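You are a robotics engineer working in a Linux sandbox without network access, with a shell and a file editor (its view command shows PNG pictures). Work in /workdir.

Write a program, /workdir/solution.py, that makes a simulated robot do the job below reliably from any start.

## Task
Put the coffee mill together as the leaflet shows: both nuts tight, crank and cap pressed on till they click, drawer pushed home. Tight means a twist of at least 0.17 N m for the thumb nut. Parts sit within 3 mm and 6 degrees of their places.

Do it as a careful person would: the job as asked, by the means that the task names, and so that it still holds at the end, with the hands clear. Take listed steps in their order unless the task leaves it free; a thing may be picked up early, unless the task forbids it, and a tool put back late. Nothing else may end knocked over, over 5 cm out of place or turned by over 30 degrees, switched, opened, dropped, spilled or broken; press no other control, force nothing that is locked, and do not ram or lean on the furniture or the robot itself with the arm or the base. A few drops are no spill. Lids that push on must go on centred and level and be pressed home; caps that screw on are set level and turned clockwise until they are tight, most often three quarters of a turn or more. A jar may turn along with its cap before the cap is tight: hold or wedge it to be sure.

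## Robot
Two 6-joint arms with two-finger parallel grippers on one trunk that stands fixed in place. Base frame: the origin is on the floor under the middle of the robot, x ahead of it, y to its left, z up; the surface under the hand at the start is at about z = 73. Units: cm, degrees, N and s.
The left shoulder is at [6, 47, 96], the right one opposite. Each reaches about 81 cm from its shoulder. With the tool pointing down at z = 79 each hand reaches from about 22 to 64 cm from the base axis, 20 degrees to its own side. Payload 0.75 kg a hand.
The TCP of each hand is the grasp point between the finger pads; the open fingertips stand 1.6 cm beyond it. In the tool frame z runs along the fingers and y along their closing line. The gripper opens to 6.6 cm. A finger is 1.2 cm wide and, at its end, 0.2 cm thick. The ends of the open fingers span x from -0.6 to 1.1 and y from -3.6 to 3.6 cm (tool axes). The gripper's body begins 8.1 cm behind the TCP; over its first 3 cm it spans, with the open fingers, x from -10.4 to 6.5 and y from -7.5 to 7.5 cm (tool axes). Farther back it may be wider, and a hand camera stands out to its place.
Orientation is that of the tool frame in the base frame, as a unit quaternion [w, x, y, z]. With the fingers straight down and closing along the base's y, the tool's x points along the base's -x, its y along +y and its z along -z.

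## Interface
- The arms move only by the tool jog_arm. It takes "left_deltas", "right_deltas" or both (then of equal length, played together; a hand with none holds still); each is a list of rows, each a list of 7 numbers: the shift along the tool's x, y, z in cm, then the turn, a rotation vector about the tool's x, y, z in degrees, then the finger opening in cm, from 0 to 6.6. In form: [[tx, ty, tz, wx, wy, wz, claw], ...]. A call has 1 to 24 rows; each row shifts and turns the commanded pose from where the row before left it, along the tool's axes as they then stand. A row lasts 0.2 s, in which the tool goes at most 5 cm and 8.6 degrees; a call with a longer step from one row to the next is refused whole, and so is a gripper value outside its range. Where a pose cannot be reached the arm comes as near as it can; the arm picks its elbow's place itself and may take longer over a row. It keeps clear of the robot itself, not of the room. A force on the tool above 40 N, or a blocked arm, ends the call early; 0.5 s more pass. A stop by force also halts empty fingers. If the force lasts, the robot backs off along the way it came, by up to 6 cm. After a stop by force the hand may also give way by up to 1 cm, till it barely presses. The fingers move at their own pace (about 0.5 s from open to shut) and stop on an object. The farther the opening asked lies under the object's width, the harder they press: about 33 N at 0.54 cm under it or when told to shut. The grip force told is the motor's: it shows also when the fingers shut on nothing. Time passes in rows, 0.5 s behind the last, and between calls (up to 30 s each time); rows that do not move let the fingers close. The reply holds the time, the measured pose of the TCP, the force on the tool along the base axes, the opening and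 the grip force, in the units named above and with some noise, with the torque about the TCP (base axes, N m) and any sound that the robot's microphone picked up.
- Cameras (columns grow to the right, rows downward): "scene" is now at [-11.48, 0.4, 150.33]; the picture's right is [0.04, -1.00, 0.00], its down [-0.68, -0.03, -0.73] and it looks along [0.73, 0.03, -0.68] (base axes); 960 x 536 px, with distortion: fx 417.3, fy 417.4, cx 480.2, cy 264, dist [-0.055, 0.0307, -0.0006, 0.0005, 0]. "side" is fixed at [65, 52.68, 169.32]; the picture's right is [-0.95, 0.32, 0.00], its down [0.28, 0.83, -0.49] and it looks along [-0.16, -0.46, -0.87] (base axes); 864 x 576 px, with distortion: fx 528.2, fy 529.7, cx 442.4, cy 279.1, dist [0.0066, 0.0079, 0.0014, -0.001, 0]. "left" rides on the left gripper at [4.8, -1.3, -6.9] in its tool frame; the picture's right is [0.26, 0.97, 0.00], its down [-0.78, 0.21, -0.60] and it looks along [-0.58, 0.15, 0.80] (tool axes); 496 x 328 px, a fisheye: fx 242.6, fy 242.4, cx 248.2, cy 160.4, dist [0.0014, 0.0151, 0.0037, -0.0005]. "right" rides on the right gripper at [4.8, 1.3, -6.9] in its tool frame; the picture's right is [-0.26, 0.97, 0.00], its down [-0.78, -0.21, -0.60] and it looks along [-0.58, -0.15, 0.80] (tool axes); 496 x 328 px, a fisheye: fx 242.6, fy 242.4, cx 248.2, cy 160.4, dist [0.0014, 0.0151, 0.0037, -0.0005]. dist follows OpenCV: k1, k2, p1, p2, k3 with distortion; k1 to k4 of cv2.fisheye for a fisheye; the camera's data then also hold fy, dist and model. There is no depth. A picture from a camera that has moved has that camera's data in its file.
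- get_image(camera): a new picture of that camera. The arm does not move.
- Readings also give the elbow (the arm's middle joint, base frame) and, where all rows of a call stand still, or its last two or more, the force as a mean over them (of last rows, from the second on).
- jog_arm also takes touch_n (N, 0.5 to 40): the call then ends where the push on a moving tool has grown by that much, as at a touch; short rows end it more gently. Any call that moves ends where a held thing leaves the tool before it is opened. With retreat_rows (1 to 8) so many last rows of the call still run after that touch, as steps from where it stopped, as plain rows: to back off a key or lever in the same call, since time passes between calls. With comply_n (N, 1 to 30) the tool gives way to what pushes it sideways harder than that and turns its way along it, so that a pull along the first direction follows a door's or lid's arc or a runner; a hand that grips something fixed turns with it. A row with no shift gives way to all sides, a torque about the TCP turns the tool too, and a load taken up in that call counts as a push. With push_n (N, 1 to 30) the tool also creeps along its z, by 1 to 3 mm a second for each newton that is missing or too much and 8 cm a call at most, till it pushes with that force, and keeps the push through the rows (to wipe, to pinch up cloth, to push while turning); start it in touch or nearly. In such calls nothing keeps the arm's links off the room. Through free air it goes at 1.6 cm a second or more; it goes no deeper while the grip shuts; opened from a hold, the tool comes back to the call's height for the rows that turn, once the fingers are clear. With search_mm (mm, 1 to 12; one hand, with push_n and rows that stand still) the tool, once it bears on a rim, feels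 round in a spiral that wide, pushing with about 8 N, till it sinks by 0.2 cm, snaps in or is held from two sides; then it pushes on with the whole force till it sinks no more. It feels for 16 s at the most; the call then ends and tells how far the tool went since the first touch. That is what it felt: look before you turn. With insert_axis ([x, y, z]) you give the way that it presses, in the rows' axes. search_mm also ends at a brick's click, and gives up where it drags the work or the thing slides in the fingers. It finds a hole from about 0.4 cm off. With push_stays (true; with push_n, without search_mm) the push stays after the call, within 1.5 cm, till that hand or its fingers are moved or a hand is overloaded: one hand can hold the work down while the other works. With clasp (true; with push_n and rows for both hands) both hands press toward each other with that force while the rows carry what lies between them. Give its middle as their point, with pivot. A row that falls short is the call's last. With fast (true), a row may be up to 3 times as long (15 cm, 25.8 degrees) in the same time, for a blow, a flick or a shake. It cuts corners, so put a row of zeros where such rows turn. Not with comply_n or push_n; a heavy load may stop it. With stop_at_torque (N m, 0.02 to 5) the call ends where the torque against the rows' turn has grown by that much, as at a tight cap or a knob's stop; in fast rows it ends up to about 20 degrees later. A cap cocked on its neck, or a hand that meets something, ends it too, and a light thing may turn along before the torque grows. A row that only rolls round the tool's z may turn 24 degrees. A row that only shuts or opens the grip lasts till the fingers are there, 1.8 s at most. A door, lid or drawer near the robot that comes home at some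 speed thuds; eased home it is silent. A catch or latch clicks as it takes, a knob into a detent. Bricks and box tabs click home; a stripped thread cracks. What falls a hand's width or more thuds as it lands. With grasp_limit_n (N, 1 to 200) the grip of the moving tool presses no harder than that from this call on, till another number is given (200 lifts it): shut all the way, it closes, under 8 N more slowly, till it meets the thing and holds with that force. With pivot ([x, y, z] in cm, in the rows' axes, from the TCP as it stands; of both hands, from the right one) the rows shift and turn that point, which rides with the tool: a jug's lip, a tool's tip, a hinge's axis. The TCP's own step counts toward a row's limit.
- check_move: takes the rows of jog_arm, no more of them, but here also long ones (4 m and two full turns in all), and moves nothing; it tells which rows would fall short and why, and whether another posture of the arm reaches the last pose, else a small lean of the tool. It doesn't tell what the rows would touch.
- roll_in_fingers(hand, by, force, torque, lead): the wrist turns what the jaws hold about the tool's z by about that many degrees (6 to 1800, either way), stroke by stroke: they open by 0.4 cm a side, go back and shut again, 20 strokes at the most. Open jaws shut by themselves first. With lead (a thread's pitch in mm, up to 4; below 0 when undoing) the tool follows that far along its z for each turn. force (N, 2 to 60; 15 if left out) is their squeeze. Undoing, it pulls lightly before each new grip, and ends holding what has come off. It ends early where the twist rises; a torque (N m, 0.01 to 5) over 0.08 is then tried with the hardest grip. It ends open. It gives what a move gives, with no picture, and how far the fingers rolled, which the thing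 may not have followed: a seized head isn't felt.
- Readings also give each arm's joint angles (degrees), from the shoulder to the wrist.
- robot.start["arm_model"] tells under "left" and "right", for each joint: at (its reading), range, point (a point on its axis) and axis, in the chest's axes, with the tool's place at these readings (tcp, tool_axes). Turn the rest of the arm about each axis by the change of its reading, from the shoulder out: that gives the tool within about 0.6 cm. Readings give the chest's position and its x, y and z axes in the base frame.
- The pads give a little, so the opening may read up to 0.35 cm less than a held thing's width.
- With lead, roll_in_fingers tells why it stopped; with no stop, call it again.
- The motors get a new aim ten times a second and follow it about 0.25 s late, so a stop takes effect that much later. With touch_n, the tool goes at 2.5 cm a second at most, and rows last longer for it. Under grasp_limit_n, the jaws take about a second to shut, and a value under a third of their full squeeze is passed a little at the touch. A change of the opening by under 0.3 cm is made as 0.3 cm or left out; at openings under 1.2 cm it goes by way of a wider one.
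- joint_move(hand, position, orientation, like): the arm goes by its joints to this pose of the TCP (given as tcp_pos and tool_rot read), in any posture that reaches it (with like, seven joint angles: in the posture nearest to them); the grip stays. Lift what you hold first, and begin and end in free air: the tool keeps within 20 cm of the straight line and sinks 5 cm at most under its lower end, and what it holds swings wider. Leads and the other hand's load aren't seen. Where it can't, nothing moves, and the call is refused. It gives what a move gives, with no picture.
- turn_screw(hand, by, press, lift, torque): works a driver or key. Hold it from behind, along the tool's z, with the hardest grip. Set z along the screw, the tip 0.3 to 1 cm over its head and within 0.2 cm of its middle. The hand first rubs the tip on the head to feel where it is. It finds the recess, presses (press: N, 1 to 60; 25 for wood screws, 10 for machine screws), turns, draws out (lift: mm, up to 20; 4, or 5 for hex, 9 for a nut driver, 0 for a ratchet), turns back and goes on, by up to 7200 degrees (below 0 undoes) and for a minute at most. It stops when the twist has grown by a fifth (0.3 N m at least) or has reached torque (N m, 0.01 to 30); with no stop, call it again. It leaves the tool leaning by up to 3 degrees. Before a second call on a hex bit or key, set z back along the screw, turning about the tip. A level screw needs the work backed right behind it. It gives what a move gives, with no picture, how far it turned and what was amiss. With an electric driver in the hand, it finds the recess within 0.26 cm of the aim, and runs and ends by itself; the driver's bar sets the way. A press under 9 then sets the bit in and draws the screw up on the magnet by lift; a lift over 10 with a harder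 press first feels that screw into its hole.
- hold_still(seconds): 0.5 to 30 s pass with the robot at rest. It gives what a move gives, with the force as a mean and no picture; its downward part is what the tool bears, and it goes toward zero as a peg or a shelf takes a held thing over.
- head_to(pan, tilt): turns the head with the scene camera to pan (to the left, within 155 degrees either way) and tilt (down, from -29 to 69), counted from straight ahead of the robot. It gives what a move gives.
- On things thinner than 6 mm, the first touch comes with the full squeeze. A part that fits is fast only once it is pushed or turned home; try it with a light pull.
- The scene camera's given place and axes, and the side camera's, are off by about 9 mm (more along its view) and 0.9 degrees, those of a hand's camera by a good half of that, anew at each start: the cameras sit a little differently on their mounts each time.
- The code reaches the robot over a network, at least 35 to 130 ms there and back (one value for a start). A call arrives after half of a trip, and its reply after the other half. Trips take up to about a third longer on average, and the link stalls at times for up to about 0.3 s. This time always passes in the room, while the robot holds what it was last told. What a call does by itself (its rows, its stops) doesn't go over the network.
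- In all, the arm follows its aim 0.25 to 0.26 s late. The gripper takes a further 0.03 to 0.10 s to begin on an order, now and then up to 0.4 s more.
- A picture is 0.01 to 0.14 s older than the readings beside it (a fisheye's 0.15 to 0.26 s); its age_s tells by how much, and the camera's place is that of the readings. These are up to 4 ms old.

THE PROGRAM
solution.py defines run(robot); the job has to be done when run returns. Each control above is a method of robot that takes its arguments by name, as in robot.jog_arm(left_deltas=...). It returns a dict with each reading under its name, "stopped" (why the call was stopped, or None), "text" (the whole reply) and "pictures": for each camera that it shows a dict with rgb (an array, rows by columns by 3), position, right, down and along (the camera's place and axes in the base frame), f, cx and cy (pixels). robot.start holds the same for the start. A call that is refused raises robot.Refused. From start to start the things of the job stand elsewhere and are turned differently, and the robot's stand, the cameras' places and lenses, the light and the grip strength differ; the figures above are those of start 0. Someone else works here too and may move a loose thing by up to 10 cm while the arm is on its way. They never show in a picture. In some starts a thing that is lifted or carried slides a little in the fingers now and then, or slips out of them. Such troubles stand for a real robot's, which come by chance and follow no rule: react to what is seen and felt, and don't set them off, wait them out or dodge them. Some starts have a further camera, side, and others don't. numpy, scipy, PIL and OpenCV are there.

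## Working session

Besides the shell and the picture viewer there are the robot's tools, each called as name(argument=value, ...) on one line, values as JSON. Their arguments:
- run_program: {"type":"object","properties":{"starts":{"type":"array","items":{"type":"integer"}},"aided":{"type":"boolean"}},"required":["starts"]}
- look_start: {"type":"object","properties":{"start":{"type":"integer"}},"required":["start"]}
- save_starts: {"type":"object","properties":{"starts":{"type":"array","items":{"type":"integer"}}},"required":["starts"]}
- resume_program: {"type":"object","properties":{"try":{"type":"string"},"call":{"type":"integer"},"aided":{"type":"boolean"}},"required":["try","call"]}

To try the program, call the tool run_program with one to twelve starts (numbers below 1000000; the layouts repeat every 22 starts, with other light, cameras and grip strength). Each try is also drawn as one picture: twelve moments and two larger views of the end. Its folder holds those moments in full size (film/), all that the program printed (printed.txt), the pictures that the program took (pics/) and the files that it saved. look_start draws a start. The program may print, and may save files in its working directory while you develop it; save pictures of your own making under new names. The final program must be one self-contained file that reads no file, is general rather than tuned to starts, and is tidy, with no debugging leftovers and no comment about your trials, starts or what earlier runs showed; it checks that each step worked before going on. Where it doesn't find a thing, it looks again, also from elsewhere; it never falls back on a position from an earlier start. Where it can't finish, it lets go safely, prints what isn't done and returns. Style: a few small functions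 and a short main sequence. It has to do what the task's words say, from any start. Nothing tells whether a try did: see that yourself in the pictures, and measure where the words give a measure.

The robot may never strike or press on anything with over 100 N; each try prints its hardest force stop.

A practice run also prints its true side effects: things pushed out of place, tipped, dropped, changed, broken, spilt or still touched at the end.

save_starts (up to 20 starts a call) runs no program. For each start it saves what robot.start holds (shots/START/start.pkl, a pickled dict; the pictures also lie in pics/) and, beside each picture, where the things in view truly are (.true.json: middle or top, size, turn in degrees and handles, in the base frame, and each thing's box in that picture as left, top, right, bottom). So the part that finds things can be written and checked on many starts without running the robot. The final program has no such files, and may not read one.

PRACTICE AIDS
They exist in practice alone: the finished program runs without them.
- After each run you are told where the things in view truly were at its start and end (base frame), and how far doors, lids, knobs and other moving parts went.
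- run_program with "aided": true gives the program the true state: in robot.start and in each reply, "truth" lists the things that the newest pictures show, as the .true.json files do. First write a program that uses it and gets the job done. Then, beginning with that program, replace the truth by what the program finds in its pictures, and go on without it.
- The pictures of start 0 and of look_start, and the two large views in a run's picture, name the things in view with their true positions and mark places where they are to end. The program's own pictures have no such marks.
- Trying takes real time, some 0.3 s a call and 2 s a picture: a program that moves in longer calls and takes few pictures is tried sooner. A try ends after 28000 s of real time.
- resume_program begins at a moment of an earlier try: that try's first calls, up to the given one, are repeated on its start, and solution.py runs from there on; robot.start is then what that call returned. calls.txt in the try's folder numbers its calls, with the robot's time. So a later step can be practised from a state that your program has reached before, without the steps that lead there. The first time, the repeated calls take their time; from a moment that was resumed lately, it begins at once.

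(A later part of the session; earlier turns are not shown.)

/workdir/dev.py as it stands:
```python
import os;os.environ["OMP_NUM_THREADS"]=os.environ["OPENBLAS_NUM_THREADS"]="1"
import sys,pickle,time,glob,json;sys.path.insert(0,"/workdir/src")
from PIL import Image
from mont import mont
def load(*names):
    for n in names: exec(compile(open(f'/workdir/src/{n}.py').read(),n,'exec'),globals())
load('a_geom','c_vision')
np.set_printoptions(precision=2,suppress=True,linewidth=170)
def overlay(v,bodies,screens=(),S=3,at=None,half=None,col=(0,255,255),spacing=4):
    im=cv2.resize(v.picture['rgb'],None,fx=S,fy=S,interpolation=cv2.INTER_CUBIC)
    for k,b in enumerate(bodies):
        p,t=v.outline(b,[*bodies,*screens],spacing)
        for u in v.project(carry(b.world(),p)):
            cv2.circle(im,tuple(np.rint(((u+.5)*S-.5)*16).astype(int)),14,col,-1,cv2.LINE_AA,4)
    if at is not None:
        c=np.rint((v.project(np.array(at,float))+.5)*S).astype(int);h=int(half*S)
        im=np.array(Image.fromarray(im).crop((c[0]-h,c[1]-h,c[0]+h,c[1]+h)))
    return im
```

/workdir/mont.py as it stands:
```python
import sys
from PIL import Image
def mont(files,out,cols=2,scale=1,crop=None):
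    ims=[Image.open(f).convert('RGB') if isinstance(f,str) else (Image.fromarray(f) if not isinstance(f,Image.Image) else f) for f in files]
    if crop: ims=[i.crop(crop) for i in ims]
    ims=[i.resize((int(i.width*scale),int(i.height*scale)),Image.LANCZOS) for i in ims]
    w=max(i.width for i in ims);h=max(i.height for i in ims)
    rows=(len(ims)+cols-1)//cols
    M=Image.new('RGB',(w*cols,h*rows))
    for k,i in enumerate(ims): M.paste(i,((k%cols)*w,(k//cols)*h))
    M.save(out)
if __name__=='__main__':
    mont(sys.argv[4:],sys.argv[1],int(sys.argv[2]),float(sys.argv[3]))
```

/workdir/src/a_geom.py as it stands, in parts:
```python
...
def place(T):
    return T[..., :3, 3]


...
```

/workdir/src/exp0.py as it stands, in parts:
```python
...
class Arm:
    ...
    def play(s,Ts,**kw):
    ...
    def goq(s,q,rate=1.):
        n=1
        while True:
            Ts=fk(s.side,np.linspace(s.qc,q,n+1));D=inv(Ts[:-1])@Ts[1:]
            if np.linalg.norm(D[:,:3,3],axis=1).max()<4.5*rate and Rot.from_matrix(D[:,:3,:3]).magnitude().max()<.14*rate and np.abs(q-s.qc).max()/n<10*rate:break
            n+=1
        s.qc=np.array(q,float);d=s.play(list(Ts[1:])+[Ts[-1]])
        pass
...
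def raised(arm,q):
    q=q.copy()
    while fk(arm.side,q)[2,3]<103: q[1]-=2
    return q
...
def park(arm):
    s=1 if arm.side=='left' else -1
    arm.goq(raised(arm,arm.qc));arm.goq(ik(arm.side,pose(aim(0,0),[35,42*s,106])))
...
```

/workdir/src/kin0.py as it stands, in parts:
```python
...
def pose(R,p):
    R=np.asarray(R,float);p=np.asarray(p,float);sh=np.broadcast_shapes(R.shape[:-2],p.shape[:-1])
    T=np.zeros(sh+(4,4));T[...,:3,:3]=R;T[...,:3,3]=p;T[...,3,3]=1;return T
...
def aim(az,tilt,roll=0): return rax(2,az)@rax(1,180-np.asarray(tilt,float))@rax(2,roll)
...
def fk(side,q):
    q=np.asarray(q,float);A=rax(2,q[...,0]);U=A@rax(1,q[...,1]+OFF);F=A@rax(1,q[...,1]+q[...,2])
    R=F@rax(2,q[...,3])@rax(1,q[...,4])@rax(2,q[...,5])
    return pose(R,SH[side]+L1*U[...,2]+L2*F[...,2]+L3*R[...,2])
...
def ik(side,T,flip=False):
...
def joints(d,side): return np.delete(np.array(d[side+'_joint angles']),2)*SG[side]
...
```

```bash
cd /workdir; head -c 2500 runs/008_start1/printed.txt; echo; grep -v "^left\|^chest\|^head\|elbow\|right_tool\|right_finger\|allow" runs/008_start1/printed.txt | tail -n +8 | cut -c1-220 | head -90; cat > m9.py <<'EOF'
from dev import *
import kin0
for r in('008_start1','008_start4'):
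  O=pickle.load(open(f'runs/{r}/log.pkl','rb'))
  for e in O[:27]+[e for e in O if 'jm' in e['tag']] if r[-1]=='1' else []:
    d=e['last'];print(e['tag'],d['time_s'],np.array(d['right_tcp_pos'])-place(kin0.fk('right',e['qc'])),e['qc']-kin0.joints(d,'right'))
  es=[e for e in O if 'goal' in e]
  E=np.array([np.array(e['last']['right_tcp_pos'])-place(kin0.fk('right',e['goal'])) for e in es]).reshape(16,7,3)
  print('first mean',E[:,0].mean(0),'std',E[:,0].std(0))
  for k in range(4):print(k,'xy',np.sqrt((E[k::4,:,:2]**2).sum(-1).mean(0)),'z',np.sqrt((E[k::4,:,2]**2).mean(0)))
EOF
python3 m9.py
```

```text
{'stopped': None, 'text': 'every row is in reach', 'every row is in reach': '', 'pictures': {}}
{'stopped': None, 'text': 'right hand would fall short: row 1 (row 1: joint 2 at its end (1 is at the shoulder); short by 48.5 cm and 0.0 degrees; no clear posture reaches the last pose from here)', 'right hand would fall short': 'row 1 (row 1: joint 2 at its end (1 is at the shoulder); short by 48.5 cm and 0.0 degrees; no clear posture reaches the last pose from here)', 'pictures': {}}
cmd [54.73863952 -2.43711197 97.11899075] [0.353614397032974, -0.37850507505230724, 0.8410515657629448, 0.1559584242622135]
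time_s: 242.1
left_tcp_pos: [35.05, 41.95, 105.55]
left_tool_rot: [-0.002, -0.001, 1.0, -0.008]
left_ft_force: [0.4, -0.6, 0.4]
left_torque: [-0.01, -0.01, 0.04]
left_finger_gap: 6.6
left_finger_force: 0.0
left_joint angles: [9.3, -12.1, 0.0, 104.1, 0.9, 88.1, 9.2]
left_elbow: [5.51, 47.1, 126.61]
right_tcp_pos: [53.35, 0.29, 91.87]
right_tool_rot: [0.328, -0.321, 0.881, 0.117]
right_ft_force: [3.6, 4.7, 2.9]
right_torque: [-0.11, 0.18, -0.06]
right_finger_gap: 6.6
right_finger_force: 0.1
right_joint angles: [46.2, 42.8, 0.0, 60.6, -7.2, 36.2, 10.4]
right_elbow: [23.1, -29.11, 113.89]
right joints allow a turn about the tool's z of: [160.0, -180.0]
chest position: [0.02, -0.01, 95.99]
chest axes: [[1.0, 0.0, 0.0], [0.0, 1.0, 0.0], [0.0, 0.0, 1.0]]
head pan, tilt: [-8.7, 51.5]
{'touch_n': 4} 0.3 time_s: 252.3
left_tcp_pos: [35.05, 41.95, 105.55]
left_tool_rot: [-0.002, -0.001, 1.0, -0.008]
left_ft_force: [-0.1, 0.8, -0.1]
left_torque: [0.0, 0.02, 0.02]
left_finger_gap: 6.6
left_finger_force: 0.1
left_joint angles: [9.3, -12.1, 0.0, 104.1, 0.9, 88.1, 9.2]
left_elbow: [5.51, 47.1, 126.61]
right_tcp_pos: [30.72, -20.25, 75.04]
right_tool_rot: [0.154, -0.376, 0.911, 0.063]
right_ft_force: [-0.8, -0.2, -1.2]
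right_torque: [0.17, -0.13, 0.03]
right_finger_gap: 2.01
right_finger_force: 0.0
right_joint angles: [47.9, 23.3, 0.0, 132.0, -10.8, 5.7, 13.5]
right_elbow: [17.59, -34.12, 121.19]
right joints allow a turn about the tool's z of: [170.0, -110.0]
chest position: [0.02, -0.01, 95.99]
chest axes: [[1.0, 0.0, 0.0], [0.0, 1.0, 0.0], [0.0, 0.0, 1.0]]
head pan, tilt: [-8.7, 51.5]
stopped in row 11 (right hand): the force on the tool changed by as much as was asked; the commanded pose now lies on the row's line, as far along as the tool got
{} 0 time_s: 253.1
left_tcp_pos: [35.05, 41.95, 105.55]
left_tool_rot: [-0.002, 0.0, 1.0, -0.008]
left_ft_force: [-0.4, -0.6, 0.2
right_joint angles: [46.2, 42.8, 0.0, 60.6, -7.2, 36.2, 10.4]
{'touch_n': 4} 0.3 time_s: 252.3
right_tcp_pos: [30.72, -20.25, 75.04]
right_ft_force: [-0.8, -0.2, -1.2]
right_torque: [0.17, -0.13, 0.03]
right_joint angles: [47.9, 23.3, 0.0, 132.0, -10.8, 5.7, 13.5]
stopped in row 11 (right hand): the force on the tool changed by as much as was asked; the commanded pose now lies on the row's line, as far along as the tool got
{} 0 time_s: 253.1
right_tcp_pos: [30.71, -20.26, 75.04]
right_ft_force: [-1.3, -0.2, -2.7]
right_mean force: [-0.69, -0.67, -2.45]
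right_torque: [0.2, -0.16, 0.07]
right_joint angles: [47.9, 23.3, 0.0, 132.0, -10.8, 5.8, 13.5]
{} -0.3 time_s: 255.2
right_tcp_pos: [30.65, -20.39, 77.02]
right_ft_force: [2.1, 2.3, -7.6]
right_torque: [0.18, -0.16, 0.02]
right_joint angles: [47.8, 19.4, 0.0, 131.9, -6.4, 10.3, 8.9]
{'touch_n': 8} 0.2 time_s: 258.9
right_tcp_pos: [30.74, -20.22, 75.05]
right_ft_force: [-0.7, -1.5, 1.2]
right_torque: [0.18, -0.1, 0.09]
right_joint angles: [47.9, 23.4, 0.0, 132.0, -11.7, 5.6, 14.3]
stopped in row 16 (right hand): the force on the tool changed by as much as was asked; the commanded pose now lies on the row's line, as far along as the tool got
{} 0 time_s: 259.6
right_tcp_pos: [30.74, -20.22, 75.05]
right_ft_force: [-1.4, -1.8, -0.4]
right_mean force: [-1.1, -1.69, 0.23]
right_torque: [0.16, -0.1, 0.15]
right_joint angles: [47.9, 23.4, 0.0, 131.9, -11.7, 5.6, 14.3]
{} -0.3 time_s: 261.2
right_tcp_pos: [30.66, -20.38, 76.09]
right_ft_force: [4.1, 3.3, -7.1]
right_torque: [0.17, -0.15, 0.06]
right_joint angles: [47.8, 21.3, 0.0, 131.9, -8.0, 8.4, 10.7]
{'push_n': 10, 'insert_axis': [0.3420201433256689, 0.0, 0.9396926207859083]} 0 time_s: 263.8
right_tcp_pos: [30.8, -20.22, 75.05]
right_ft_force: [1.1, 0.7, 0.5]
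right_mean force: [-2.4, -2.38, 7.48]
right_torque: [0.09, -0.03, -0.05]
right_joint angles: [47.8, 23.4, 0.0, 132.0, -11.7, 5.5, 14.3]
{} 0 time_s: 264.5
right_tcp_pos: [30.8, -20.22, 75.05]
right_ft_force: [0.8, 0.1, 0.5]
right_mean force: [0.86, -0.03, 0.49]
right_torque: [0.08, -0.01, -0.08]
right_joint angles: [47.8, 23.4, 0.0, 132.0, -11.7, 5.5, 14.3]
{'push_n': 25, 'insert_axis': [0.3420201433256689, 0.0, 0.9396926207859083]} 0 time_s: 265.7
right_tcp_pos: [30.78, -20.21, 75.05]
right_ft_force: [-2.2, -2.8, 4.4]
right_mean force: [-5.55, -5.02, 16.54]
right_torque: [0.15, 0.01, 0.14]
right_joint angles: [48.1, 23.4, 0.0, 132.2, -18.2, 5.0, 20.6]
stops so far: 1, the hardest at 53 N
stopped in row 4 (right hand): the force on the tool passed its limit at 53 N (the readings are from after the stop); the commanded pose is now the measured one
{} 0 time_s: 266.5
right_tcp_pos: [30.78, -20.21, 75.06]
right_ft_force: [-2.0, -2.6, 1.8]
right_mean force: [-1.94, -3.04, 2.46]
right_torque: [0.17, -0.09, 0.13]
right_joint angles: [48.1, 23.4, 0.0, 132.2, -18.1, 5.1, 20.6]
stops so far: 1, the hardest at 53 N
{} -0.4 time_s: 269.0
right_tcp_pos: [30.68, -20.29, 78.4]
right_ft_force: [2.5, 3.4, -7.1]
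right_torque: [0.14, -0.14, 0.08]
right_joint angles: [48.0, 16.8, 0.0, 132.2, -6.7, 11.9, 9.2]
stops so far: 1, the hardest at 53 N
{'push_n': 10, 'search_mm': 3, 'insert_axis': [0.3420201433256689, 0.0, 0.9396926207859083]} 0 time_s: 288.0
right_tcp_pos: [29.84, -20.6, 75.06]
right_ft_force: [-4.3, -5.5, 20.1]
right_mean force: [-2.27, -2.22, 10.05]
right_torque: [0.03, 0.25, -0.07]
right_joint angles: [48.8, 22.5, 0.0, 135.6, -85.7, 1.5, 89.5]
the right tool went since the first touch: [-0.81, -0.43, 0.0]
stops so far: 1, the hardest at 53 N
{} -0.4 time_s: 290.6
right_tcp_pos: [28.25, -22.05, 76.92]
right_ft_force: [0.2, -1.3, -7.1]
right_torque: [0.14, -0.1, 0.09]
right_joint angles: [49.2, 16.7, 0.0, 138.3, -14.6, 6.6, 17.6]
stops so far: 1, the hardest at 53 N
go 12.8 [-0.19  0.14  0.07] [-0.16 -0.03  0.24 -0.28 -0.52  0.04]
hold 13.8 [-0.19  0.14  0.05] [-0.16 -0.03  0.34 -0.28 -0.52  0.04]
hold 14.8 [-0.18  0.15  0.05] [-0.16 -0.13  0.34 -0.28 -0.52  0.04]
hold 15.9 [-0.17  0.15  0.06] [-0.16 -0.13  0.44 -0.28 -0.52  0.04]
hold 16.9 [-0.16  0.15  0.06] [-0.16 -0.13  0.44 -0.28 -0.52  0.04]
hold 18.0 [-0.15  0.15  0.06] [-0.16 -0.13  0.44 -0.38 -0.52  0.04]
zero 18.7 [-0.15  0.15  0.06] [-0.16 -0.13  0.44 -0.38 -0.52  0.04]
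zero 19.5 [-0.14  0.15  0.05] [-0.16 -0.13  0.54 -0.38 -0.62  0.04]
zero 20.2 [-0.14  0.16  0.05] [-0.16 -0.13  0.54 -0.38 -0.62  0.04]
zero 21.0 [-0.14  0.18  0.07] [-0.16 -0.23  0.54 -0.38 -0.62  0.04]
zero 21.9 [-0.14  0.18  0.07] [-0.16 -0.23  0.54 -0.38 -0.62  0.04]
zero 22.6 [-0.13  0.18  0.06] [-0.16 -0.23  0.54 -0.38 -0.62  0.04]
step 23.4 [ 0.01 -0.01  0.1 ] [ 0.06 -0.12  0.61 -0.55 -0.68  0.3 ]
hold 24.4 [0.02 0.01 0.11] [ 0.06 -0.22  0.61 -0.55 -0.68  0.3 ]
hold 25.5 [0.02 0.01 0.12] [ 0.06 -0.22  0.71 -0.55 -0.78  0.3 ]
hold 26.5 [0.02 0.02 0.12] [ 0.06 -0.22  0.71 -0.55 -0.78  0.3 ]
hold 27.6 [0.03 0.03 0.12] [ 0.06 -0.22  0.71 -0.55 -0.78  0.3 ]
step 28.3 [ 0.13 -0.09  0.05] [ 0.28 -0.3   0.75 -0.61 -0.82  0.45]
hold 29.4 [ 0.13 -0.06  0.07] [ 0.18 -0.3   0.85 -0.61 -0.82  0.45]
hold 30.4 [ 0.13 -0.05  0.07] [ 0.18 -0.4   0.85 -0.61 -0.82  0.45]
hold 31.5 [ 0.14 -0.04  0.07] [ 0.18 -0.4   0.95 -0.61 -0.82  0.45]
hold 32.5 [ 0.13 -0.03  0.09] [ 0.18 -0.4   0.95 -0.61 -0.82  0.45]
step 33.3 [0.04 0.02 0.06] [ 0.1  -0.35  0.85 -0.47 -0.84  0.3 ]
hold 34.3 [0.04 0.03 0.07] [ 0.1  -0.35  0.95 -0.47 -0.84  0.3 ]
hold 35.4 [0.05 0.04 0.08] [ 0.1  -0.35  0.95 -0.47 -0.84  0.3 ]
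hold 36.4 [0.05 0.05 0.08] [ 0.1  -0.35  0.95 -0.47 -0.84  0.3 ]
hold 37.5 [0.05 0.06 0.08] [ 0.1  -0.45  1.05 -0.47 -0.84  0.3 ]
jm 232.7 [-0.35 -0.1  -1.25] [-0.06 -0.22 -1.54 -0.54  0.55  0.53]
afterjm 235.2 [-0.09 -0.02 -0.6 ] [-0.06 -0.62  0.31  0.06 -0.58  0.05]
jm 236.1 [-0.12 -0.29 -3.45] [ 0.08 -2.43 -0.77  0.02  0.05  0.09]
afterjm 238.7 [-0.05 -0.21 -1.26] [ 0.08 -0.99 -0.   -0.03 -0.42  0.17]
jm 239.5 [-0.15 -0.3  -3.31] [ 0.04 -2.26 -0.96  0.02  0.16  0.01]
afterjm 242.1 [-0.15 -0.21 -1.13] [ 0.04 -0.63 -0.49  0.11 -0.1  -0.02]
first mean [-0.02  0.07  0.31] std [0.1  0.12 0.09]
0 xy [0.21 0.18 0.18 0.13 0.11 0.14 0.19] z [0.33 0.14 0.19 0.21 0.1  0.14 0.2 ]
1 xy [0.11 0.08 0.11 0.12 0.14 0.1  0.13] z [0.41 0.06 0.26 0.3  0.29 0.2  0.09]
2 xy [0.17 0.11 0.07 0.09 0.13 0.1  0.14] z [0.26 0.06 0.12 0.22 0.26 0.22 0.15]
3 xy [0.15 0.14 0.12 0.16 0.09 0.08 0.13] z [0.27 0.16 0.21 0.19 0.2  0.37 0.36]
first mean [0.02 0.03 0.4 ] std [0.07 0.09 0.13]
0 xy [0.12 0.1  0.09 0.11 0.2  0.14 0.1 ] z [0.45 0.21 0.11 0.08 0.33 0.29 0.13]
1 xy [0.18 0.11 0.14 0.13 0.15 0.21 0.17] z [0.46 0.09 0.32 0.37 0.28 0.31 0.21]
2 xy [0.07 0.06 0.11 0.09 0.15 0.12 0.14] z [0.48 0.11 0.2  0.22 0.31 0.26 0.22]
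3 xy [0.07 0.09 0.09 0.2  0.16 0.07 0.11] z [0.25 0.13 0.11 0.29 0.26 0.17 0.21]
```

```bash
cd /workdir; cat > m9.py <<'EOF'
from dev import *
import kin0
O=pickle.load(open(f'runs/008_start1/log.pkl','rb'))
es=[e for e in O if 'goal' in e]
for i,e in enumerate(es[:56]):
    d=e['last'];q=kin0.joints(d,'right');print(e['tag'][:4],'cmd',e['qc']-e['goal'],'q',q-e['goal'],'p',np.array(d['right_tcp_pos'])-place(kin0.fk('right',e['goal'])),'F',d['right_ft_force'])
EOF
python3 m9.py | cut -c1-170
```

```text
firs cmd [ 0.   0.   0.5  0.  -0.5  0. ] q [ 0.12 -0.54  0.56 -0.3  -0.22  0.55] p [-0.2   0.04  0.29] F [1.2, 2.0, 3.7]
iter cmd [-0.07  0.32  0.16  0.18 -0.37 -0.33] q [ 0.12 -0.24  0.66 -0.4  -0.32  0.55] p [-0.24  0.02 -0.06] F [-2.7, -1.3, 4.3]
iter cmd [-0.14  0.47 -0.23  0.42 -0.18 -0.66] q [ 0.12 -0.24  0.66 -0.1  -0.32  0.25] p [-0.28  0.02 -0.16] F [-7.5, -6.1, 0.7]
iter cmd [-0.21  0.61 -0.63  0.48  0.01 -0.81] q [-0.08 -0.04  0.36  0.4  -0.32 -0.35] p [-0.1  -0.03 -0.19] F [-8.3, -8.7, 1.1]
iter cmd [-0.16  0.63 -0.85  0.24  0.2  -0.59] q [-0.08  0.06 -0.04  0.9  -0.12 -0.95] p [-0.    0.06 -0.01] F [-9.3, -9.0, 1.4]
iter cmd [-0.11  0.59 -0.82 -0.3   0.27 -0.02] q [-0.08  0.36 -0.84  0.6   0.78 -0.75] p [ 0.19 -0.04  0.03] F [-4.5, -6.1, 1.8]
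iter cmd [-0.06  0.38 -0.32 -0.66 -0.21  0.43] q [-0.08  0.36 -0.84  0.5   0.78 -0.65] p [ 0.21 -0.03  0.05] F [-2.2, -0.8, 1.9]
firs cmd [ 0.   0.   0.5  0.  -0.5  0. ] q [ 0.1  -0.27 -0.2   0.19  0.18 -0.13] p [-0.1   0.14  0.45] F [1.3, 0.5, 2.8]
iter cmd [-0.1   0.27  0.7  -0.19 -0.68  0.13] q [-0.   -0.07  0.2   0.19 -0.42 -0.13] p [-0.05  0.09  0.06] F [0.9, 1.0, 3.9]
iter cmd [-0.1   0.33  0.5  -0.39 -0.27  0.25] q [-0.    0.13  0.2  -0.01  0.48  0.07] p [-0.15 -0.15 -0.43] F [-5.6, -4.9, 1.3]
iter cmd [-0.1   0.2   0.3  -0.38 -0.75  0.18] q [-0.    0.13  0.2  -0.21  0.08  0.07] p [-0.03 -0.08 -0.3 ] F [-4.0, -4.8, 0.9]
iter cmd [-0.1   0.07  0.1  -0.17 -0.84  0.11] q [-0.    0.13  0.    0.09 -0.02 -0.13] p [-0.01  0.   -0.21] F [-8.9, -8.2, -0.6]
iter cmd [-0.1  -0.07  0.09 -0.27 -0.82  0.24] q [-0.    0.23 -0.2   0.39  0.08 -0.23] p [-0.01  0.05 -0.08] F [-7.1, -5.8, -1.0]
iter cmd [-0.09 -0.3   0.29 -0.66 -0.9   0.46] q [-0.    0.23 -0.2   0.29 -0.32 -0.33] p [0.08 0.11 0.03] F [6.5, 5.0, 2.7]
firs cmd [ 0.   0.   0.5  0.  -0.5  0. ] q [-0.17 -0.21 -0.08  0.12  0.01  0.02] p [ 0.12 -0.08  0.27] F [0.5, -0.8, 3.6]
iter cmd [ 0.1   0.13  0.55 -0.07 -0.5  -0.01] q [-0.07 -0.11  0.22  0.22 -0.19 -0.18] p [ 0.01 -0.07  0.05] F [-2.7, -2.3, 2.7]
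iter cmd [ 0.15  0.19  0.42 -0.21 -0.39  0.1 ] q [-0.07 -0.11  0.22  0.22 -0.19 -0.18] p [-0.02 -0.05 -0.  ] F [-0.7, -0.7, 2.8]
iter cmd [ 0.19  0.26  0.28 -0.34 -0.27  0.21] q [-0.07 -0.01  0.32  0.22 -0.19 -0.18] p [-0.05 -0.03 -0.08] F [0.7, 0.6, 1.6]
iter cmd [ 0.24  0.27  0.09 -0.47 -0.15  0.32] q [ 0.03 -0.01  0.32  0.32  0.01 -0.18] p [-0.1  -0.04 -0.21] F [-8.4, -8.2, 0.5]
iter cmd [ 0.22  0.27 -0.1  -0.66 -0.16  0.43] q [ 0.13  0.19 -0.08 -0.08  0.21  0.22] p [-0.09  0.09 -0.11] F [-5.7, -4.7, -0.6]
iter cmd [ 0.15  0.16 -0.05 -0.62 -0.28  0.3 ] q [ 0.13  0.19 -0.08  0.02  0.31  0.12] p [-0.11  0.07 -0.14] F [-5.8, -5.4, -1.3]
firs cmd [ 0.   0.   0.5  0.  -0.5  0. ] q [-0.03 -0.28 -0.05 -0.05  0.11  0.33] p [ 0.02 -0.02  0.32] F [1.5, -0.3, 4.3]
iter cmd [ 0.03  0.28  0.55  0.05 -0.61 -0.33] q [-0.03  0.12 -0.05  0.15  0.01 -0.07] p [-0.    0.03 -0.05] F [-1.6, -1.7, 2.8]
iter cmd [ 0.05  0.17  0.61 -0.09 -0.62 -0.25] q [-0.03  0.12  0.15  0.05 -0.19 -0.07] p [-0.04 -0.04 -0.2 ] F [2.6, 2.5, 4.1]
iter cmd [ 0.08  0.05  0.46 -0.14 -0.43 -0.18] q [-0.03  0.12  0.15  0.45  0.21 -0.57] p [-0.12 -0.06 -0.31] F [-7.7, -8.0, -0.3]
iter cmd [ 0.1  -0.06  0.31 -0.59 -0.63  0.39] q [-0.03  0.12 -0.15  0.25  0.31 -0.27] p [-0.04  0.01 -0.05] F [-8.2, -8.7, -1.2]
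iter cmd [ 0.13 -0.18  0.46 -0.83 -0.94  0.66] q [-0.03  0.12 -0.25  0.05  0.11  0.13] p [0.04 0.05 0.02] F [-6.0, -7.8, -0.2]
iter cmd [ 0.15 -0.3   0.72 -0.88 -1.05  0.54] q [-0.03  0.12 -0.25 -0.55 -0.09  0.13] p [0.12 0.04 0.1 ] F [1.0, 0.3, 0.9]
firs cmd [ 0.   0.   0.5  0.  -0.5  0. ] q [ 0.2  -0.26 -0.16  0.47  0.35 -0.35] p [-0.15  0.14  0.39] F [-1.1, -0.7, 3.6]
iter cmd [-0.12  0.15  0.6  -0.28 -0.71  0.21] q [-0.   -0.06 -0.06  0.57 -0.05 -0.45] p [0.   0.04 0.2 ] F [0.3, 0.9, 3.7]
iter cmd [-0.12  0.19  0.63 -0.62 -0.68  0.47] q [-0.   -0.06 -0.06  0.57 -0.05 -0.45] p [-0.01  0.04  0.17] F [0.7, 0.9, 3.5]
iter cmd [-0.12  0.22  0.67 -0.96 -0.65  0.74] q [-0.   -0.06  0.34  0.57 -0.35 -0.45] p [-0.07 -0.03 -0.07] F [1.1, 1.8, 4.1]
iter cmd [-0.12  0.26  0.46 -1.31 -0.44  1.01] q [-0.   -0.06  0.34 -1.23 -0.45  1.25] p [ 0.11 -0.16 -0.06] F [1.7, 0.2, 3.4]
iter cmd [-0.11  0.29  0.26 -0.57 -0.16  0.26] q [-0.   -0.06  0.34 -0.43 -0.45 -0.05] p [ 0.   -0.11 -0.09] F [-0.7, -0.3, 1.9]
iter cmd [-0.11  0.33  0.05 -0.31  0.11  0.28] q [-0.    0.04  0.34 -0.33  0.35  0.35] p [-0.11 -0.25 -0.33] F [-8.9, -7.6, -0.4]
firs cmd [ 0.   0.   0.5  0.  -0.5  0. ] q [-0.07  0.05 -0.66  0.19  0.54 -0.06] p [0.14 0.02 0.41] F [1.6, 1.5, 3.4]
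iter cmd [ 0.07 -0.05  1.16 -0.19 -1.04  0.06] q [-0.07  0.05 -0.16 -0.01 -0.06  0.14] p [ 0.11 -0.02  0.05] F [1.8, -0.2, 4.6]
iter cmd [ 0.15 -0.1   1.32 -0.18 -0.97 -0.09] q [-0.07  0.05  0.04  0.09 -0.06 -0.16] p [-0.   -0.04 -0.12] F [1.6, 1.7, 3.6]
iter cmd [ 0.22 -0.15  1.29 -0.28 -0.91  0.07] q [ 0.03  0.05  0.44  0.09 -0.16 -0.16] p [-0.14 -0.01 -0.35] F [3.7, 2.5, 2.5]
iter cmd [ 0.19 -0.19  0.85 -0.37 -0.75  0.23] q [ 0.13  0.05  0.44 -0.31 -0.06  0.14] p [-0.14 -0.06 -0.38] F [-3.1, -4.1, -0.4]
iter cmd [ 0.07 -0.24  0.41 -0.06 -0.69  0.08] q [ 0.13  0.05  0.24 -0.01 -0.06  0.14] p [-0.11  0.02 -0.24] F [-4.8, -3.9, -0.3]
iter cmd [-0.06 -0.29  0.17 -0.05 -0.62 -0.06] q [ 0.13  0.05  0.04  0.39 -0.06 -0.26] p [-0.11  0.14 -0.08] F [-7.1, -7.5, -3.2]
firs cmd [ 0.   0.   0.5  0.  -0.5  0. ] q [ 0.16  0.   -0.52  0.39  0.17 -0.26] p [-0.04  0.28  0.37] F [0.7, 2.6, 4.0]
iter cmd [-0.09 -0.    0.81 -0.23 -0.6   0.15] q [ 0.06  0.    0.18  0.19 -0.13 -0.06] p [-0.07  0.06 -0.09] F [2.4, 0.7, 1.4]
iter cmd [-0.13 -0.    0.71 -0.34 -0.52  0.19] q [ 0.06  0.    0.18 -0.01 -0.03  0.14] p [-0.1  -0.02 -0.15] F [-4.8, -4.1, 1.1]
iter cmd [-0.16 -0.    0.6  -0.34 -0.5   0.1 ] q [ 0.06  0.2   0.18 -0.11  0.07  0.14] p [-0.12 -0.05 -0.33] F [-6.3, -5.3, 1.7]
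iter cmd [-0.2  -0.12  0.5  -0.27 -0.55  0.01] q [ 0.06  0.2   0.18 -0.11  0.27  0.14] p [-0.13 -0.07 -0.35] F [-7.3, -6.0, -0.7]
iter cmd [-0.23 -0.24  0.39 -0.2  -0.71 -0.07] q [-0.04  0.2   0.08 -0.01 -0.03  0.04] p [-0.02 -0.02 -0.27] F [-5.9, -5.9, 0.5]
iter cmd [-0.21 -0.36  0.35 -0.19 -0.69 -0.1 ] q [-0.04  0.2  -0.22 -0.11  0.07  0.14] p [ 0.05  0.01 -0.12] F [-8.0, -6.1, -0.8]
firs cmd [ 0.   0.   0.5  0.  -0.5  0. ] q [-0.18 -0.3   0.3   0.26 -0.51  0.01] p [ 0.15 -0.11  0.3 ] F [1.6, 1.7, 2.8]
iter cmd [ 0.18  0.3   0.2  -0.26  0.01 -0.01] q [ 0.12 -0.    0.4  -0.14 -0.31  0.01] p [-0.15  0.05 -0.17] F [-4.1, -4.1, 1.7]
iter cmd [ 0.06  0.3  -0.2  -0.11  0.32 -0.02] q [ 0.12  0.2   0.2  -0.14  0.29  0.01] p [-0.23  0.04 -0.33] F [-7.6, -6.3, -0.7]
iter cmd [-0.06  0.1  -0.4   0.03  0.02 -0.04] q [ 0.12  0.3  -0.7   0.26  0.69 -0.09] p [-0.1   0.27  0.03] F [-5.7, -4.7, -0.2]
iter cmd [-0.19 -0.2   0.3  -0.22 -0.67  0.05] q [ 0.02  0.3  -0.6   0.16  0.29 -0.09] p [0.08 0.11 0.02] F [2.2, 1.3, 0.5]
iter cmd [-0.21 -0.5   0.9  -0.38 -0.96  0.14] q [ 0.02  0.3   0.4  -0.24 -0.61  0.11] p [ 0.06 -0.05 -0.5 ] F [9.4, 5.9, 1.4]
iter cmd [-0.23 -0.8   0.5  -0.13 -0.35  0.03] q [ 0.02  0.3   0.4   0.06 -0.11  0.01] p [-0.09 -0.11 -0.6 ] F [1.3, -0.7, -3.4]
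```

```bash
cd /workdir; cat src/kin0.py src/exp0.py > solution.py; cat >> solution.py <<'EOF'
def run(robot):
    L=Arm(robot,'left');a=Arm(robot,'right');out=[];rng=np.random.default_rng(0)
    park(L);park(a)
    def rec(tag,**k): out.append(dict(tag=tag,qc=a.qc.copy(),last={k:v for k,v in a.last.items() if k not in('pictures','truth')},**k))
    def seg(q0,q1,n,ease=True):
        s=np.linspace(0,1,n+1)[1:]
        if ease:s=np.sin(s*np.pi/2)
        return q0+s[:,None]*(q1-q0)
    def send(*Q):
        Q=np.vstack(Q);a.qc=Q[-1];a.play(list(fk('right',Q)))
    T0=pose(aim(40,42),[55.5,0.5,94]);q0=ik('right',T0);a.goq(raised(a,q0));a.goq(q0)
    for k in range(4):
      p=np.array([55,-3,93])+rng.uniform(-3,3,3);R=aim(rng.uniform(25,50),rng.uniform(40,50));q=ik('right',pose(R,p));up=ik('right',pose(R,p+[0,0,3]))-q
      for v in range(7):
        a.goq(q+up+rng.normal(0,2,6));c=q.copy()
        for i in range(6):
            if v==0:send(seg(a.qc,c+up,4),seg(c+up,c,8))
            if v==1:send(seg(a.qc,c+up,4),seg(c+up,c,3,False))
            o=up+[.8,0,-1.5,2,0,-2]
            if v==2:send(seg(a.qc,c+o,4),seg(c+o,c,8))
            if v==3:send(seg(a.qc,c+o,4),seg(c+o,c,3,False))
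            A=np.array([.4,0,1,1,-1,-1.])
            if v==4:send(seg(a.qc,c+up,4),seg(c+up,c,16)+np.outer((-1.)**np.arange(16)*np.linspace(1,0,16),A))
            if v==5:send(seg(a.qc,c+up,4),seg(c+up,c,16)+np.outer(np.sin(np.arange(16)*np.pi/2)*np.linspace(1,0,16),A))
            if v==6:send(c+np.outer((-1.)**np.arange(16)*np.linspace(1,0,16),A*1.3+[0,1.8,0,0,0,0]))
            rec('it',goal=q,v=v);c=c+(q-a.q)*(1 if i==0 else .6)
    pickle.dump(out,open('log.pkl','wb'))
EOF
cat > m9.py <<'EOF'
from dev import *
import kin0
for r in sys.argv[1:]:
  O=pickle.load(open(f'runs/{r}/log.pkl','rb'))
  for v in sorted({e['v'] for e in O}):
    es=[e for e in O if e['v']==v]
    E=np.array([np.array(e['last']['right_tcp_pos'])-place(kin0.fk('right',e['goal'])) for e in es]).reshape(4,6,3)
    G=np.array([e['qc']-kin0.joints(e['last'],'right') for e in es]).reshape(4,6,6)
    print(v,'xy',np.sqrt((E[:,:,:2]**2).sum(-1).mean(0)),'z',np.sqrt((E[:,1:,2]**2).mean()).round(2),'lag',G.mean((0,1)),'sd',G[:,1:].std(1).mean(0))
EOF
```

```text
(no output)
```

run_program(starts=[1,4])

```text
start 1: the program crashed; ended at 134 s after 50 calls; force stops 0; side effects: none; picture: runs/009_start1/film.png
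truly, at the start (base frame, cm): burr spindle middle [62.4, 26.7, 79.5], turned -98.0 degrees; burr ring middle [50.8, 29.4, 75.3], turned 32.0 degrees; bean hopper middle [54.5, -19.5, 77.2], turned 0.0 degrees; hopper lid middle [68.4, -28.9, 74.9], turned 98.0 degrees; setting collar middle [40.6, -19.6, 74.5], turned 63.0 degrees; grounds drawer middle [39.9, 14.0, 76.0], turned 177.0 degrees; thumb nut middle [44.5, -28.2, 75.3], turned -166.0 degrees; thumb nut middle [58.6, -38.0, 75.3], turned 157.0 degrees; mill crank middle [56.9, 33.1, 74.9], turned -75.0 degrees; spindle cap middle [42.7, -32.5, 75.4], turned -120.0 degrees; mill box middle [55.5, -4.5, 79.1], turned -90.0 degrees; coffee mill board middle [54.5, -4.5, 73.7], turned -90.0 degrees
truly, at the end (base frame, cm): burr spindle middle [62.4, 26.7, 79.5], turned -98.0 degrees; burr ring middle [50.8, 29.4, 75.3], turned 32.0 degrees; bean hopper middle [54.5, -19.5, 77.2], turned 0.0 degrees; hopper lid middle [68.4, -28.9, 74.9], turned 98.0 degrees; setting collar middle [40.6, -19.6, 74.5], turned 63.0 degrees; grounds drawer middle [39.9, 14.0, 76.0], turned 177.0 degrees; thumb nut middle [44.5, -28.2, 75.3], turned -166.0 degrees; thumb nut middle [58.6, -38.0, 75.3], turned 157.0 degrees; mill crank middle [56.9, 33.1, 74.9], turned -75.0 degrees; spindle cap middle [42.7, -32.5, 75.4], turned -120.0 degrees; mill box middle [55.5, -4.5, 79.1], turned -90.0 degrees; coffee mill board middle [54.5, -4.5, 73.7], turned -90.0 degrees; coffee mill leaflet middle [78.8, 15.3, 86.3], turned -90.0 degrees
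Traceback (most recent call last):
  File "solution.py", line 125, in run
    if v==6:send(c+np.outer((-1.)**np.arange(16)*np.linspace(1,0,16),A*1.3+[0,1.8,0,0,0,0]))
            ~~~~^^^^^^^^^^^^^^^^^^^^^^^^^^^^^^^^^^^^^^^^^^^^^^^^^^^^^^^^^^^^^^^^^^^^^^^^^^^^
  File "solution.py", line 110, in send
    Q=np.vstack(Q);a.qc=Q[-1];a.play(list(fk('right',Q)))
                              ~~~~~~^^^^^^^^^^^^^^^^^^^^^
  File "solution.py", line 50, in play
    d=s.r.jog_arm(**{s.side+'_deltas':rows[i:i+24]},**kw);s.take(d)
Refused: row 2 steps farther than a row can; nothing moved

start 4: the program crashed; ended at 134 s after 50 calls; force stops 0; side effects: none; picture: runs/009_start4/film.png
truly, at the start (base frame, cm): burr spindle middle [63.1, 30.9, 79.5], turned -25.0 degrees; burr ring middle [52.4, 17.1, 75.3], turned 165.0 degrees; bean hopper middle [54.5, -14.5, 77.2], turned 0.0 degrees; hopper lid middle [65.4, -22.4, 75.4], turned 101.0 degrees; setting collar middle [53.6, -29.9, 75.1], turned -69.0 degrees; grounds drawer middle [40.2, 12.3, 76.2], turned 136.0 degrees; thumb nut middle [43.9, -8.5, 75.3], turned -15.0 degrees; thumb nut middle [42.8, -22.9, 75.3], turned 58.0 degrees; mill crank middle [53.8, 26.0, 75.6], turned 140.0 degrees; spindle cap middle [43.8, -4.3, 75.4], turned -162.0 degrees; mill box middle [55.5, 0.5, 79.1], turned -90.0 degrees; coffee mill board middle [54.5, 0.5, 73.7], turned -90.0 degrees
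truly, at the end (base frame, cm): burr spindle middle [63.1, 30.9, 79.5], turned -25.0 degrees; burr ring middle [52.4, 17.1, 75.3], turned 165.0 degrees; bean hopper middle [54.5, -14.5, 77.2], turned 0.0 degrees; hopper lid middle [65.4, -22.4, 75.4], turned 101.0 degrees; setting collar middle [53.6, -29.9, 75.1], turned -69.0 degrees; grounds drawer middle [40.2, 12.3, 76.2], turned 136.0 degrees; thumb nut middle [43.9, -8.5, 75.3], turned -15.0 degrees; thumb nut middle [42.8, -22.9, 75.3], turned 58.0 degrees; mill crank middle [53.8, 26.0, 75.6], turned 140.0 degrees; spindle cap middle [43.8, -4.3, 75.4], turned -162.0 degrees; mill box middle [55.5, 0.5, 79.1], turned -90.0 degrees; coffee mill board middle [54.5, 0.5, 73.7], turned -90.0 degrees; coffee mill leaflet middle [79.1, 26.2, 86.3], turned -90.0 degrees
Traceback (most recent call last):
  File "solution.py", line 125, in run
    if v==6:send(c+np.outer((-1.)**np.arange(16)*np.linspace(1,0,16),A*1.3+[0,1.8,0,0,0,0]))
            ~~~~^^^^^^^^^^^^^^^^^^^^^^^^^^^^^^^^^^^^^^^^^^^^^^^^^^^^^^^^^^^^^^^^^^^^^^^^^^^^
  File "solution.py", line 110, in send
    Q=np.vstack(Q);a.qc=Q[-1];a.play(list(fk('right',Q)))
                              ~~~~~~^^^^^^^^^^^^^^^^^^^^^
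  File "solution.py", line 50, in play
    d=s.r.jog_arm(**{s.side+'_deltas':rows[i:i+24]},**kw);s.take(d)
Refused: row 2 steps farther than a row can; nothing moved
```

```bash
cd /workdir; python3 m9.py 009_start1 009_start4
```

```text
Traceback (most recent call last):
  File "/workdir/m9.py", line 4, in <module>
    O=pickle.load(open(f'runs/{r}/log.pkl','rb'))
                  ~~~~^^^^^^^^^^^^^^^^^^^^^^^^^^
FileNotFoundError: [Errno 2] No such file or directory: 'runs/009_start1/log.pkl'
```

```bash
cd /workdir; sed -i 's/A\*1.3+\[0,1.8,0,0,0,0\]/A*1.3+[0,-1.4,0,0,0,0]/' solution.py
```

```text
(no output)
```

run_program(starts=[4])

```text
start 4: the program crashed; ended at 426 s after 148 calls; force stops 0; side effects: none; picture: runs/010_start4/film.png
truly, at the start (base frame, cm): burr spindle middle [63.1, 30.9, 79.5], turned -25.0 degrees; burr ring middle [52.4, 17.1, 75.3], turned 165.0 degrees; bean hopper middle [54.5, -14.5, 77.2], turned 0.0 degrees; hopper lid middle [65.4, -22.4, 75.4], turned 101.0 degrees; setting collar middle [53.6, -29.9, 75.1], turned -69.0 degrees; grounds drawer middle [40.2, 12.3, 76.2], turned 136.0 degrees; thumb nut middle [43.9, -8.5, 75.3], turned -15.0 degrees; thumb nut middle [42.8, -22.9, 75.3], turned 58.0 degrees; mill crank middle [53.8, 26.0, 75.6], turned 140.0 degrees; spindle cap middle [43.8, -4.3, 75.4], turned -162.0 degrees; mill box middle [55.5, 0.5, 79.1], turned -90.0 degrees; coffee mill board middle [54.5, 0.5, 73.7], turned -90.0 degrees
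truly, at the end (base frame, cm): burr spindle middle [63.1, 30.9, 79.5], turned -25.0 degrees; burr ring middle [52.4, 17.1, 75.3], turned 165.0 degrees; bean hopper middle [54.5, -14.5, 77.2], turned 0.0 degrees; hopper lid middle [65.4, -22.4, 75.4], turned 101.0 degrees; setting collar middle [53.6, -29.9, 75.1], turned -69.0 degrees; grounds drawer middle [40.2, 12.3, 76.2], turned 136.0 degrees; thumb nut middle [43.9, -8.5, 75.3], turned -15.0 degrees; thumb nut middle [42.8, -22.9, 75.3], turned 58.0 degrees; mill crank middle [53.8, 26.0, 75.6], turned 140.0 degrees; spindle cap middle [43.8, -4.3, 75.4], turned -162.0 degrees; mill box middle [55.5, 0.5, 79.1], turned -90.0 degrees; coffee mill board middle [54.5, 0.5, 73.7], turned -90.0 degrees; coffee mill leaflet middle [79.1, 26.2, 86.3], turned -90.0 degrees
Traceback (most recent call last):
  File "solution.py", line 125, in run
    if v==6:send(c+np.outer((-1.)**np.arange(16)*np.linspace(1,0,16),A*1.3+[0,-1.4,0,0,0,0]))
            ~~~~^^^^^^^^^^^^^^^^^^^^^^^^^^^^^^^^^^^^^^^^^^^^^^^^^^^^^^^^^^^^^^^^^^^^^^^^^^^^^
  File "solution.py", line 110, in send
    Q=np.vstack(Q);a.qc=Q[-1];a.play(list(fk('right',Q)))
                              ~~~~~~^^^^^^^^^^^^^^^^^^^^^
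  File "solution.py", line 50, in play
    d=s.r.jog_arm(**{s.side+'_deltas':rows[i:i+24]},**kw);s.take(d)
Refused: row 1 steps farther than a row can; nothing moved
```

```bash
cd /workdir; python3 m9.py 010_start4
```

```text
Traceback (most recent call last):
  File "/workdir/m9.py", line 4, in <module>
    O=pickle.load(open(f'runs/{r}/log.pkl','rb'))
                  ~~~~^^^^^^^^^^^^^^^^^^^^^^^^^^
FileNotFoundError: [Errno 2] No such file or directory: 'runs/010_start4/log.pkl'
```

```bash
cd /workdir; python3 - <<'EOF'
s=open('solution.py').read()
s=s.replace("if v==6:send(c+","if v==6:send(seg(a.qc,c,5),c+").replace("rec('it',goal=q,v=v);","rec('it',goal=q,v=v);pickle.dump(out,open('log.pkl','wb'));")
open('solution.py','w').write(s)
EOF
```

```text
(no output)
```

run_program(starts=[4])

```text
start 4: the program ran to its end; ended at 620 s after 202 calls; force stops 0; side effects: none; picture: runs/011_start4/film.png
truly, at the start (base frame, cm): burr spindle middle [63.1, 30.9, 79.5], turned -25.0 degrees; burr ring middle [52.4, 17.1, 75.3], turned 165.0 degrees; bean hopper middle [54.5, -14.5, 77.2], turned 0.0 degrees; hopper lid middle [65.4, -22.4, 75.4], turned 101.0 degrees; setting collar middle [53.6, -29.9, 75.1], turned -69.0 degrees; grounds drawer middle [40.2, 12.3, 76.2], turned 136.0 degrees; thumb nut middle [43.9, -8.5, 75.3], turned -15.0 degrees; thumb nut middle [42.8, -22.9, 75.3], turned 58.0 degrees; mill crank middle [53.8, 26.0, 75.6], turned 140.0 degrees; spindle cap middle [43.8, -4.3, 75.4], turned -162.0 degrees; mill box middle [55.5, 0.5, 79.1], turned -90.0 degrees; coffee mill board middle [54.5, 0.5, 73.7], turned -90.0 degrees
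truly, at the end (base frame, cm): burr spindle middle [63.1, 30.9, 79.5], turned -25.0 degrees; burr ring middle [52.4, 17.1, 75.3], turned 165.0 degrees; bean hopper middle [54.5, -14.5, 77.2], turned 0.0 degrees; hopper lid middle [65.4, -22.4, 75.4], turned 101.0 degrees; setting collar middle [53.6, -29.9, 75.1], turned -69.0 degrees; grounds drawer middle [40.2, 12.3, 76.2], turned 136.0 degrees; thumb nut middle [43.9, -8.5, 75.3], turned -15.0 degrees; thumb nut middle [42.8, -22.9, 75.3], turned 58.0 degrees; mill crank middle [53.8, 26.0, 75.6], turned 140.0 degrees; spindle cap middle [43.8, -4.3, 75.4], turned -162.0 degrees; mill box middle [55.5, 0.5, 79.1], turned -90.0 degrees; coffee mill board middle [54.5, 0.5, 73.7], turned -90.0 degrees; coffee mill leaflet middle [79.1, 26.2, 86.3], turned -90.0 degrees
```

```bash
cd /workdir; python3 m9.py 011_start4
```

```text
0 xy [0.5  0.11 0.09 0.15 0.11 0.08] z 0.32 lag [ 0.25 -0.65  1.6  -0.57 -0.76  0.45] sd [0.07 0.14 0.18 0.28 0.19 0.3 ]
1 xy [0.61 0.18 0.11 0.11 0.18 0.12] z 0.34 lag [ 0.26 -0.65  1.66 -0.53 -0.82  0.39] sd [0.06 0.1  0.22 0.26 0.17 0.3 ]
2 xy [0.51 0.07 0.09 0.1  0.13 0.08] z 0.28 lag [ 0.16 -0.69  1.61 -0.79 -0.64  0.68] sd [0.06 0.13 0.19 0.19 0.24 0.2 ]
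3 xy [0.52 0.15 0.15 0.09 0.15 0.05] z 0.25 lag [ 0.19 -0.71  1.72 -0.88 -0.73  0.7 ] sd [0.07 0.15 0.26 0.17 0.22 0.17]
4 xy [0.57 0.13 0.11 0.08 0.09 0.07] z 0.23 lag [ 0.25 -0.71  1.7  -0.37 -0.67  0.15] sd [0.05 0.08 0.19 0.3  0.19 0.32]
5 xy [0.54 0.12 0.11 0.13 0.18 0.09] z 0.22 lag [ 0.24 -0.83  1.81 -0.46 -0.84  0.25] sd [0.06 0.09 0.18 0.23 0.15 0.29]
6 xy [0.5  0.19 0.09 0.11 0.09 0.11] z 0.34 lag [ 0.26 -1.51  1.53 -0.57 -0.63  0.41] sd [0.06 0.1  0.16 0.18 0.19 0.24]
```

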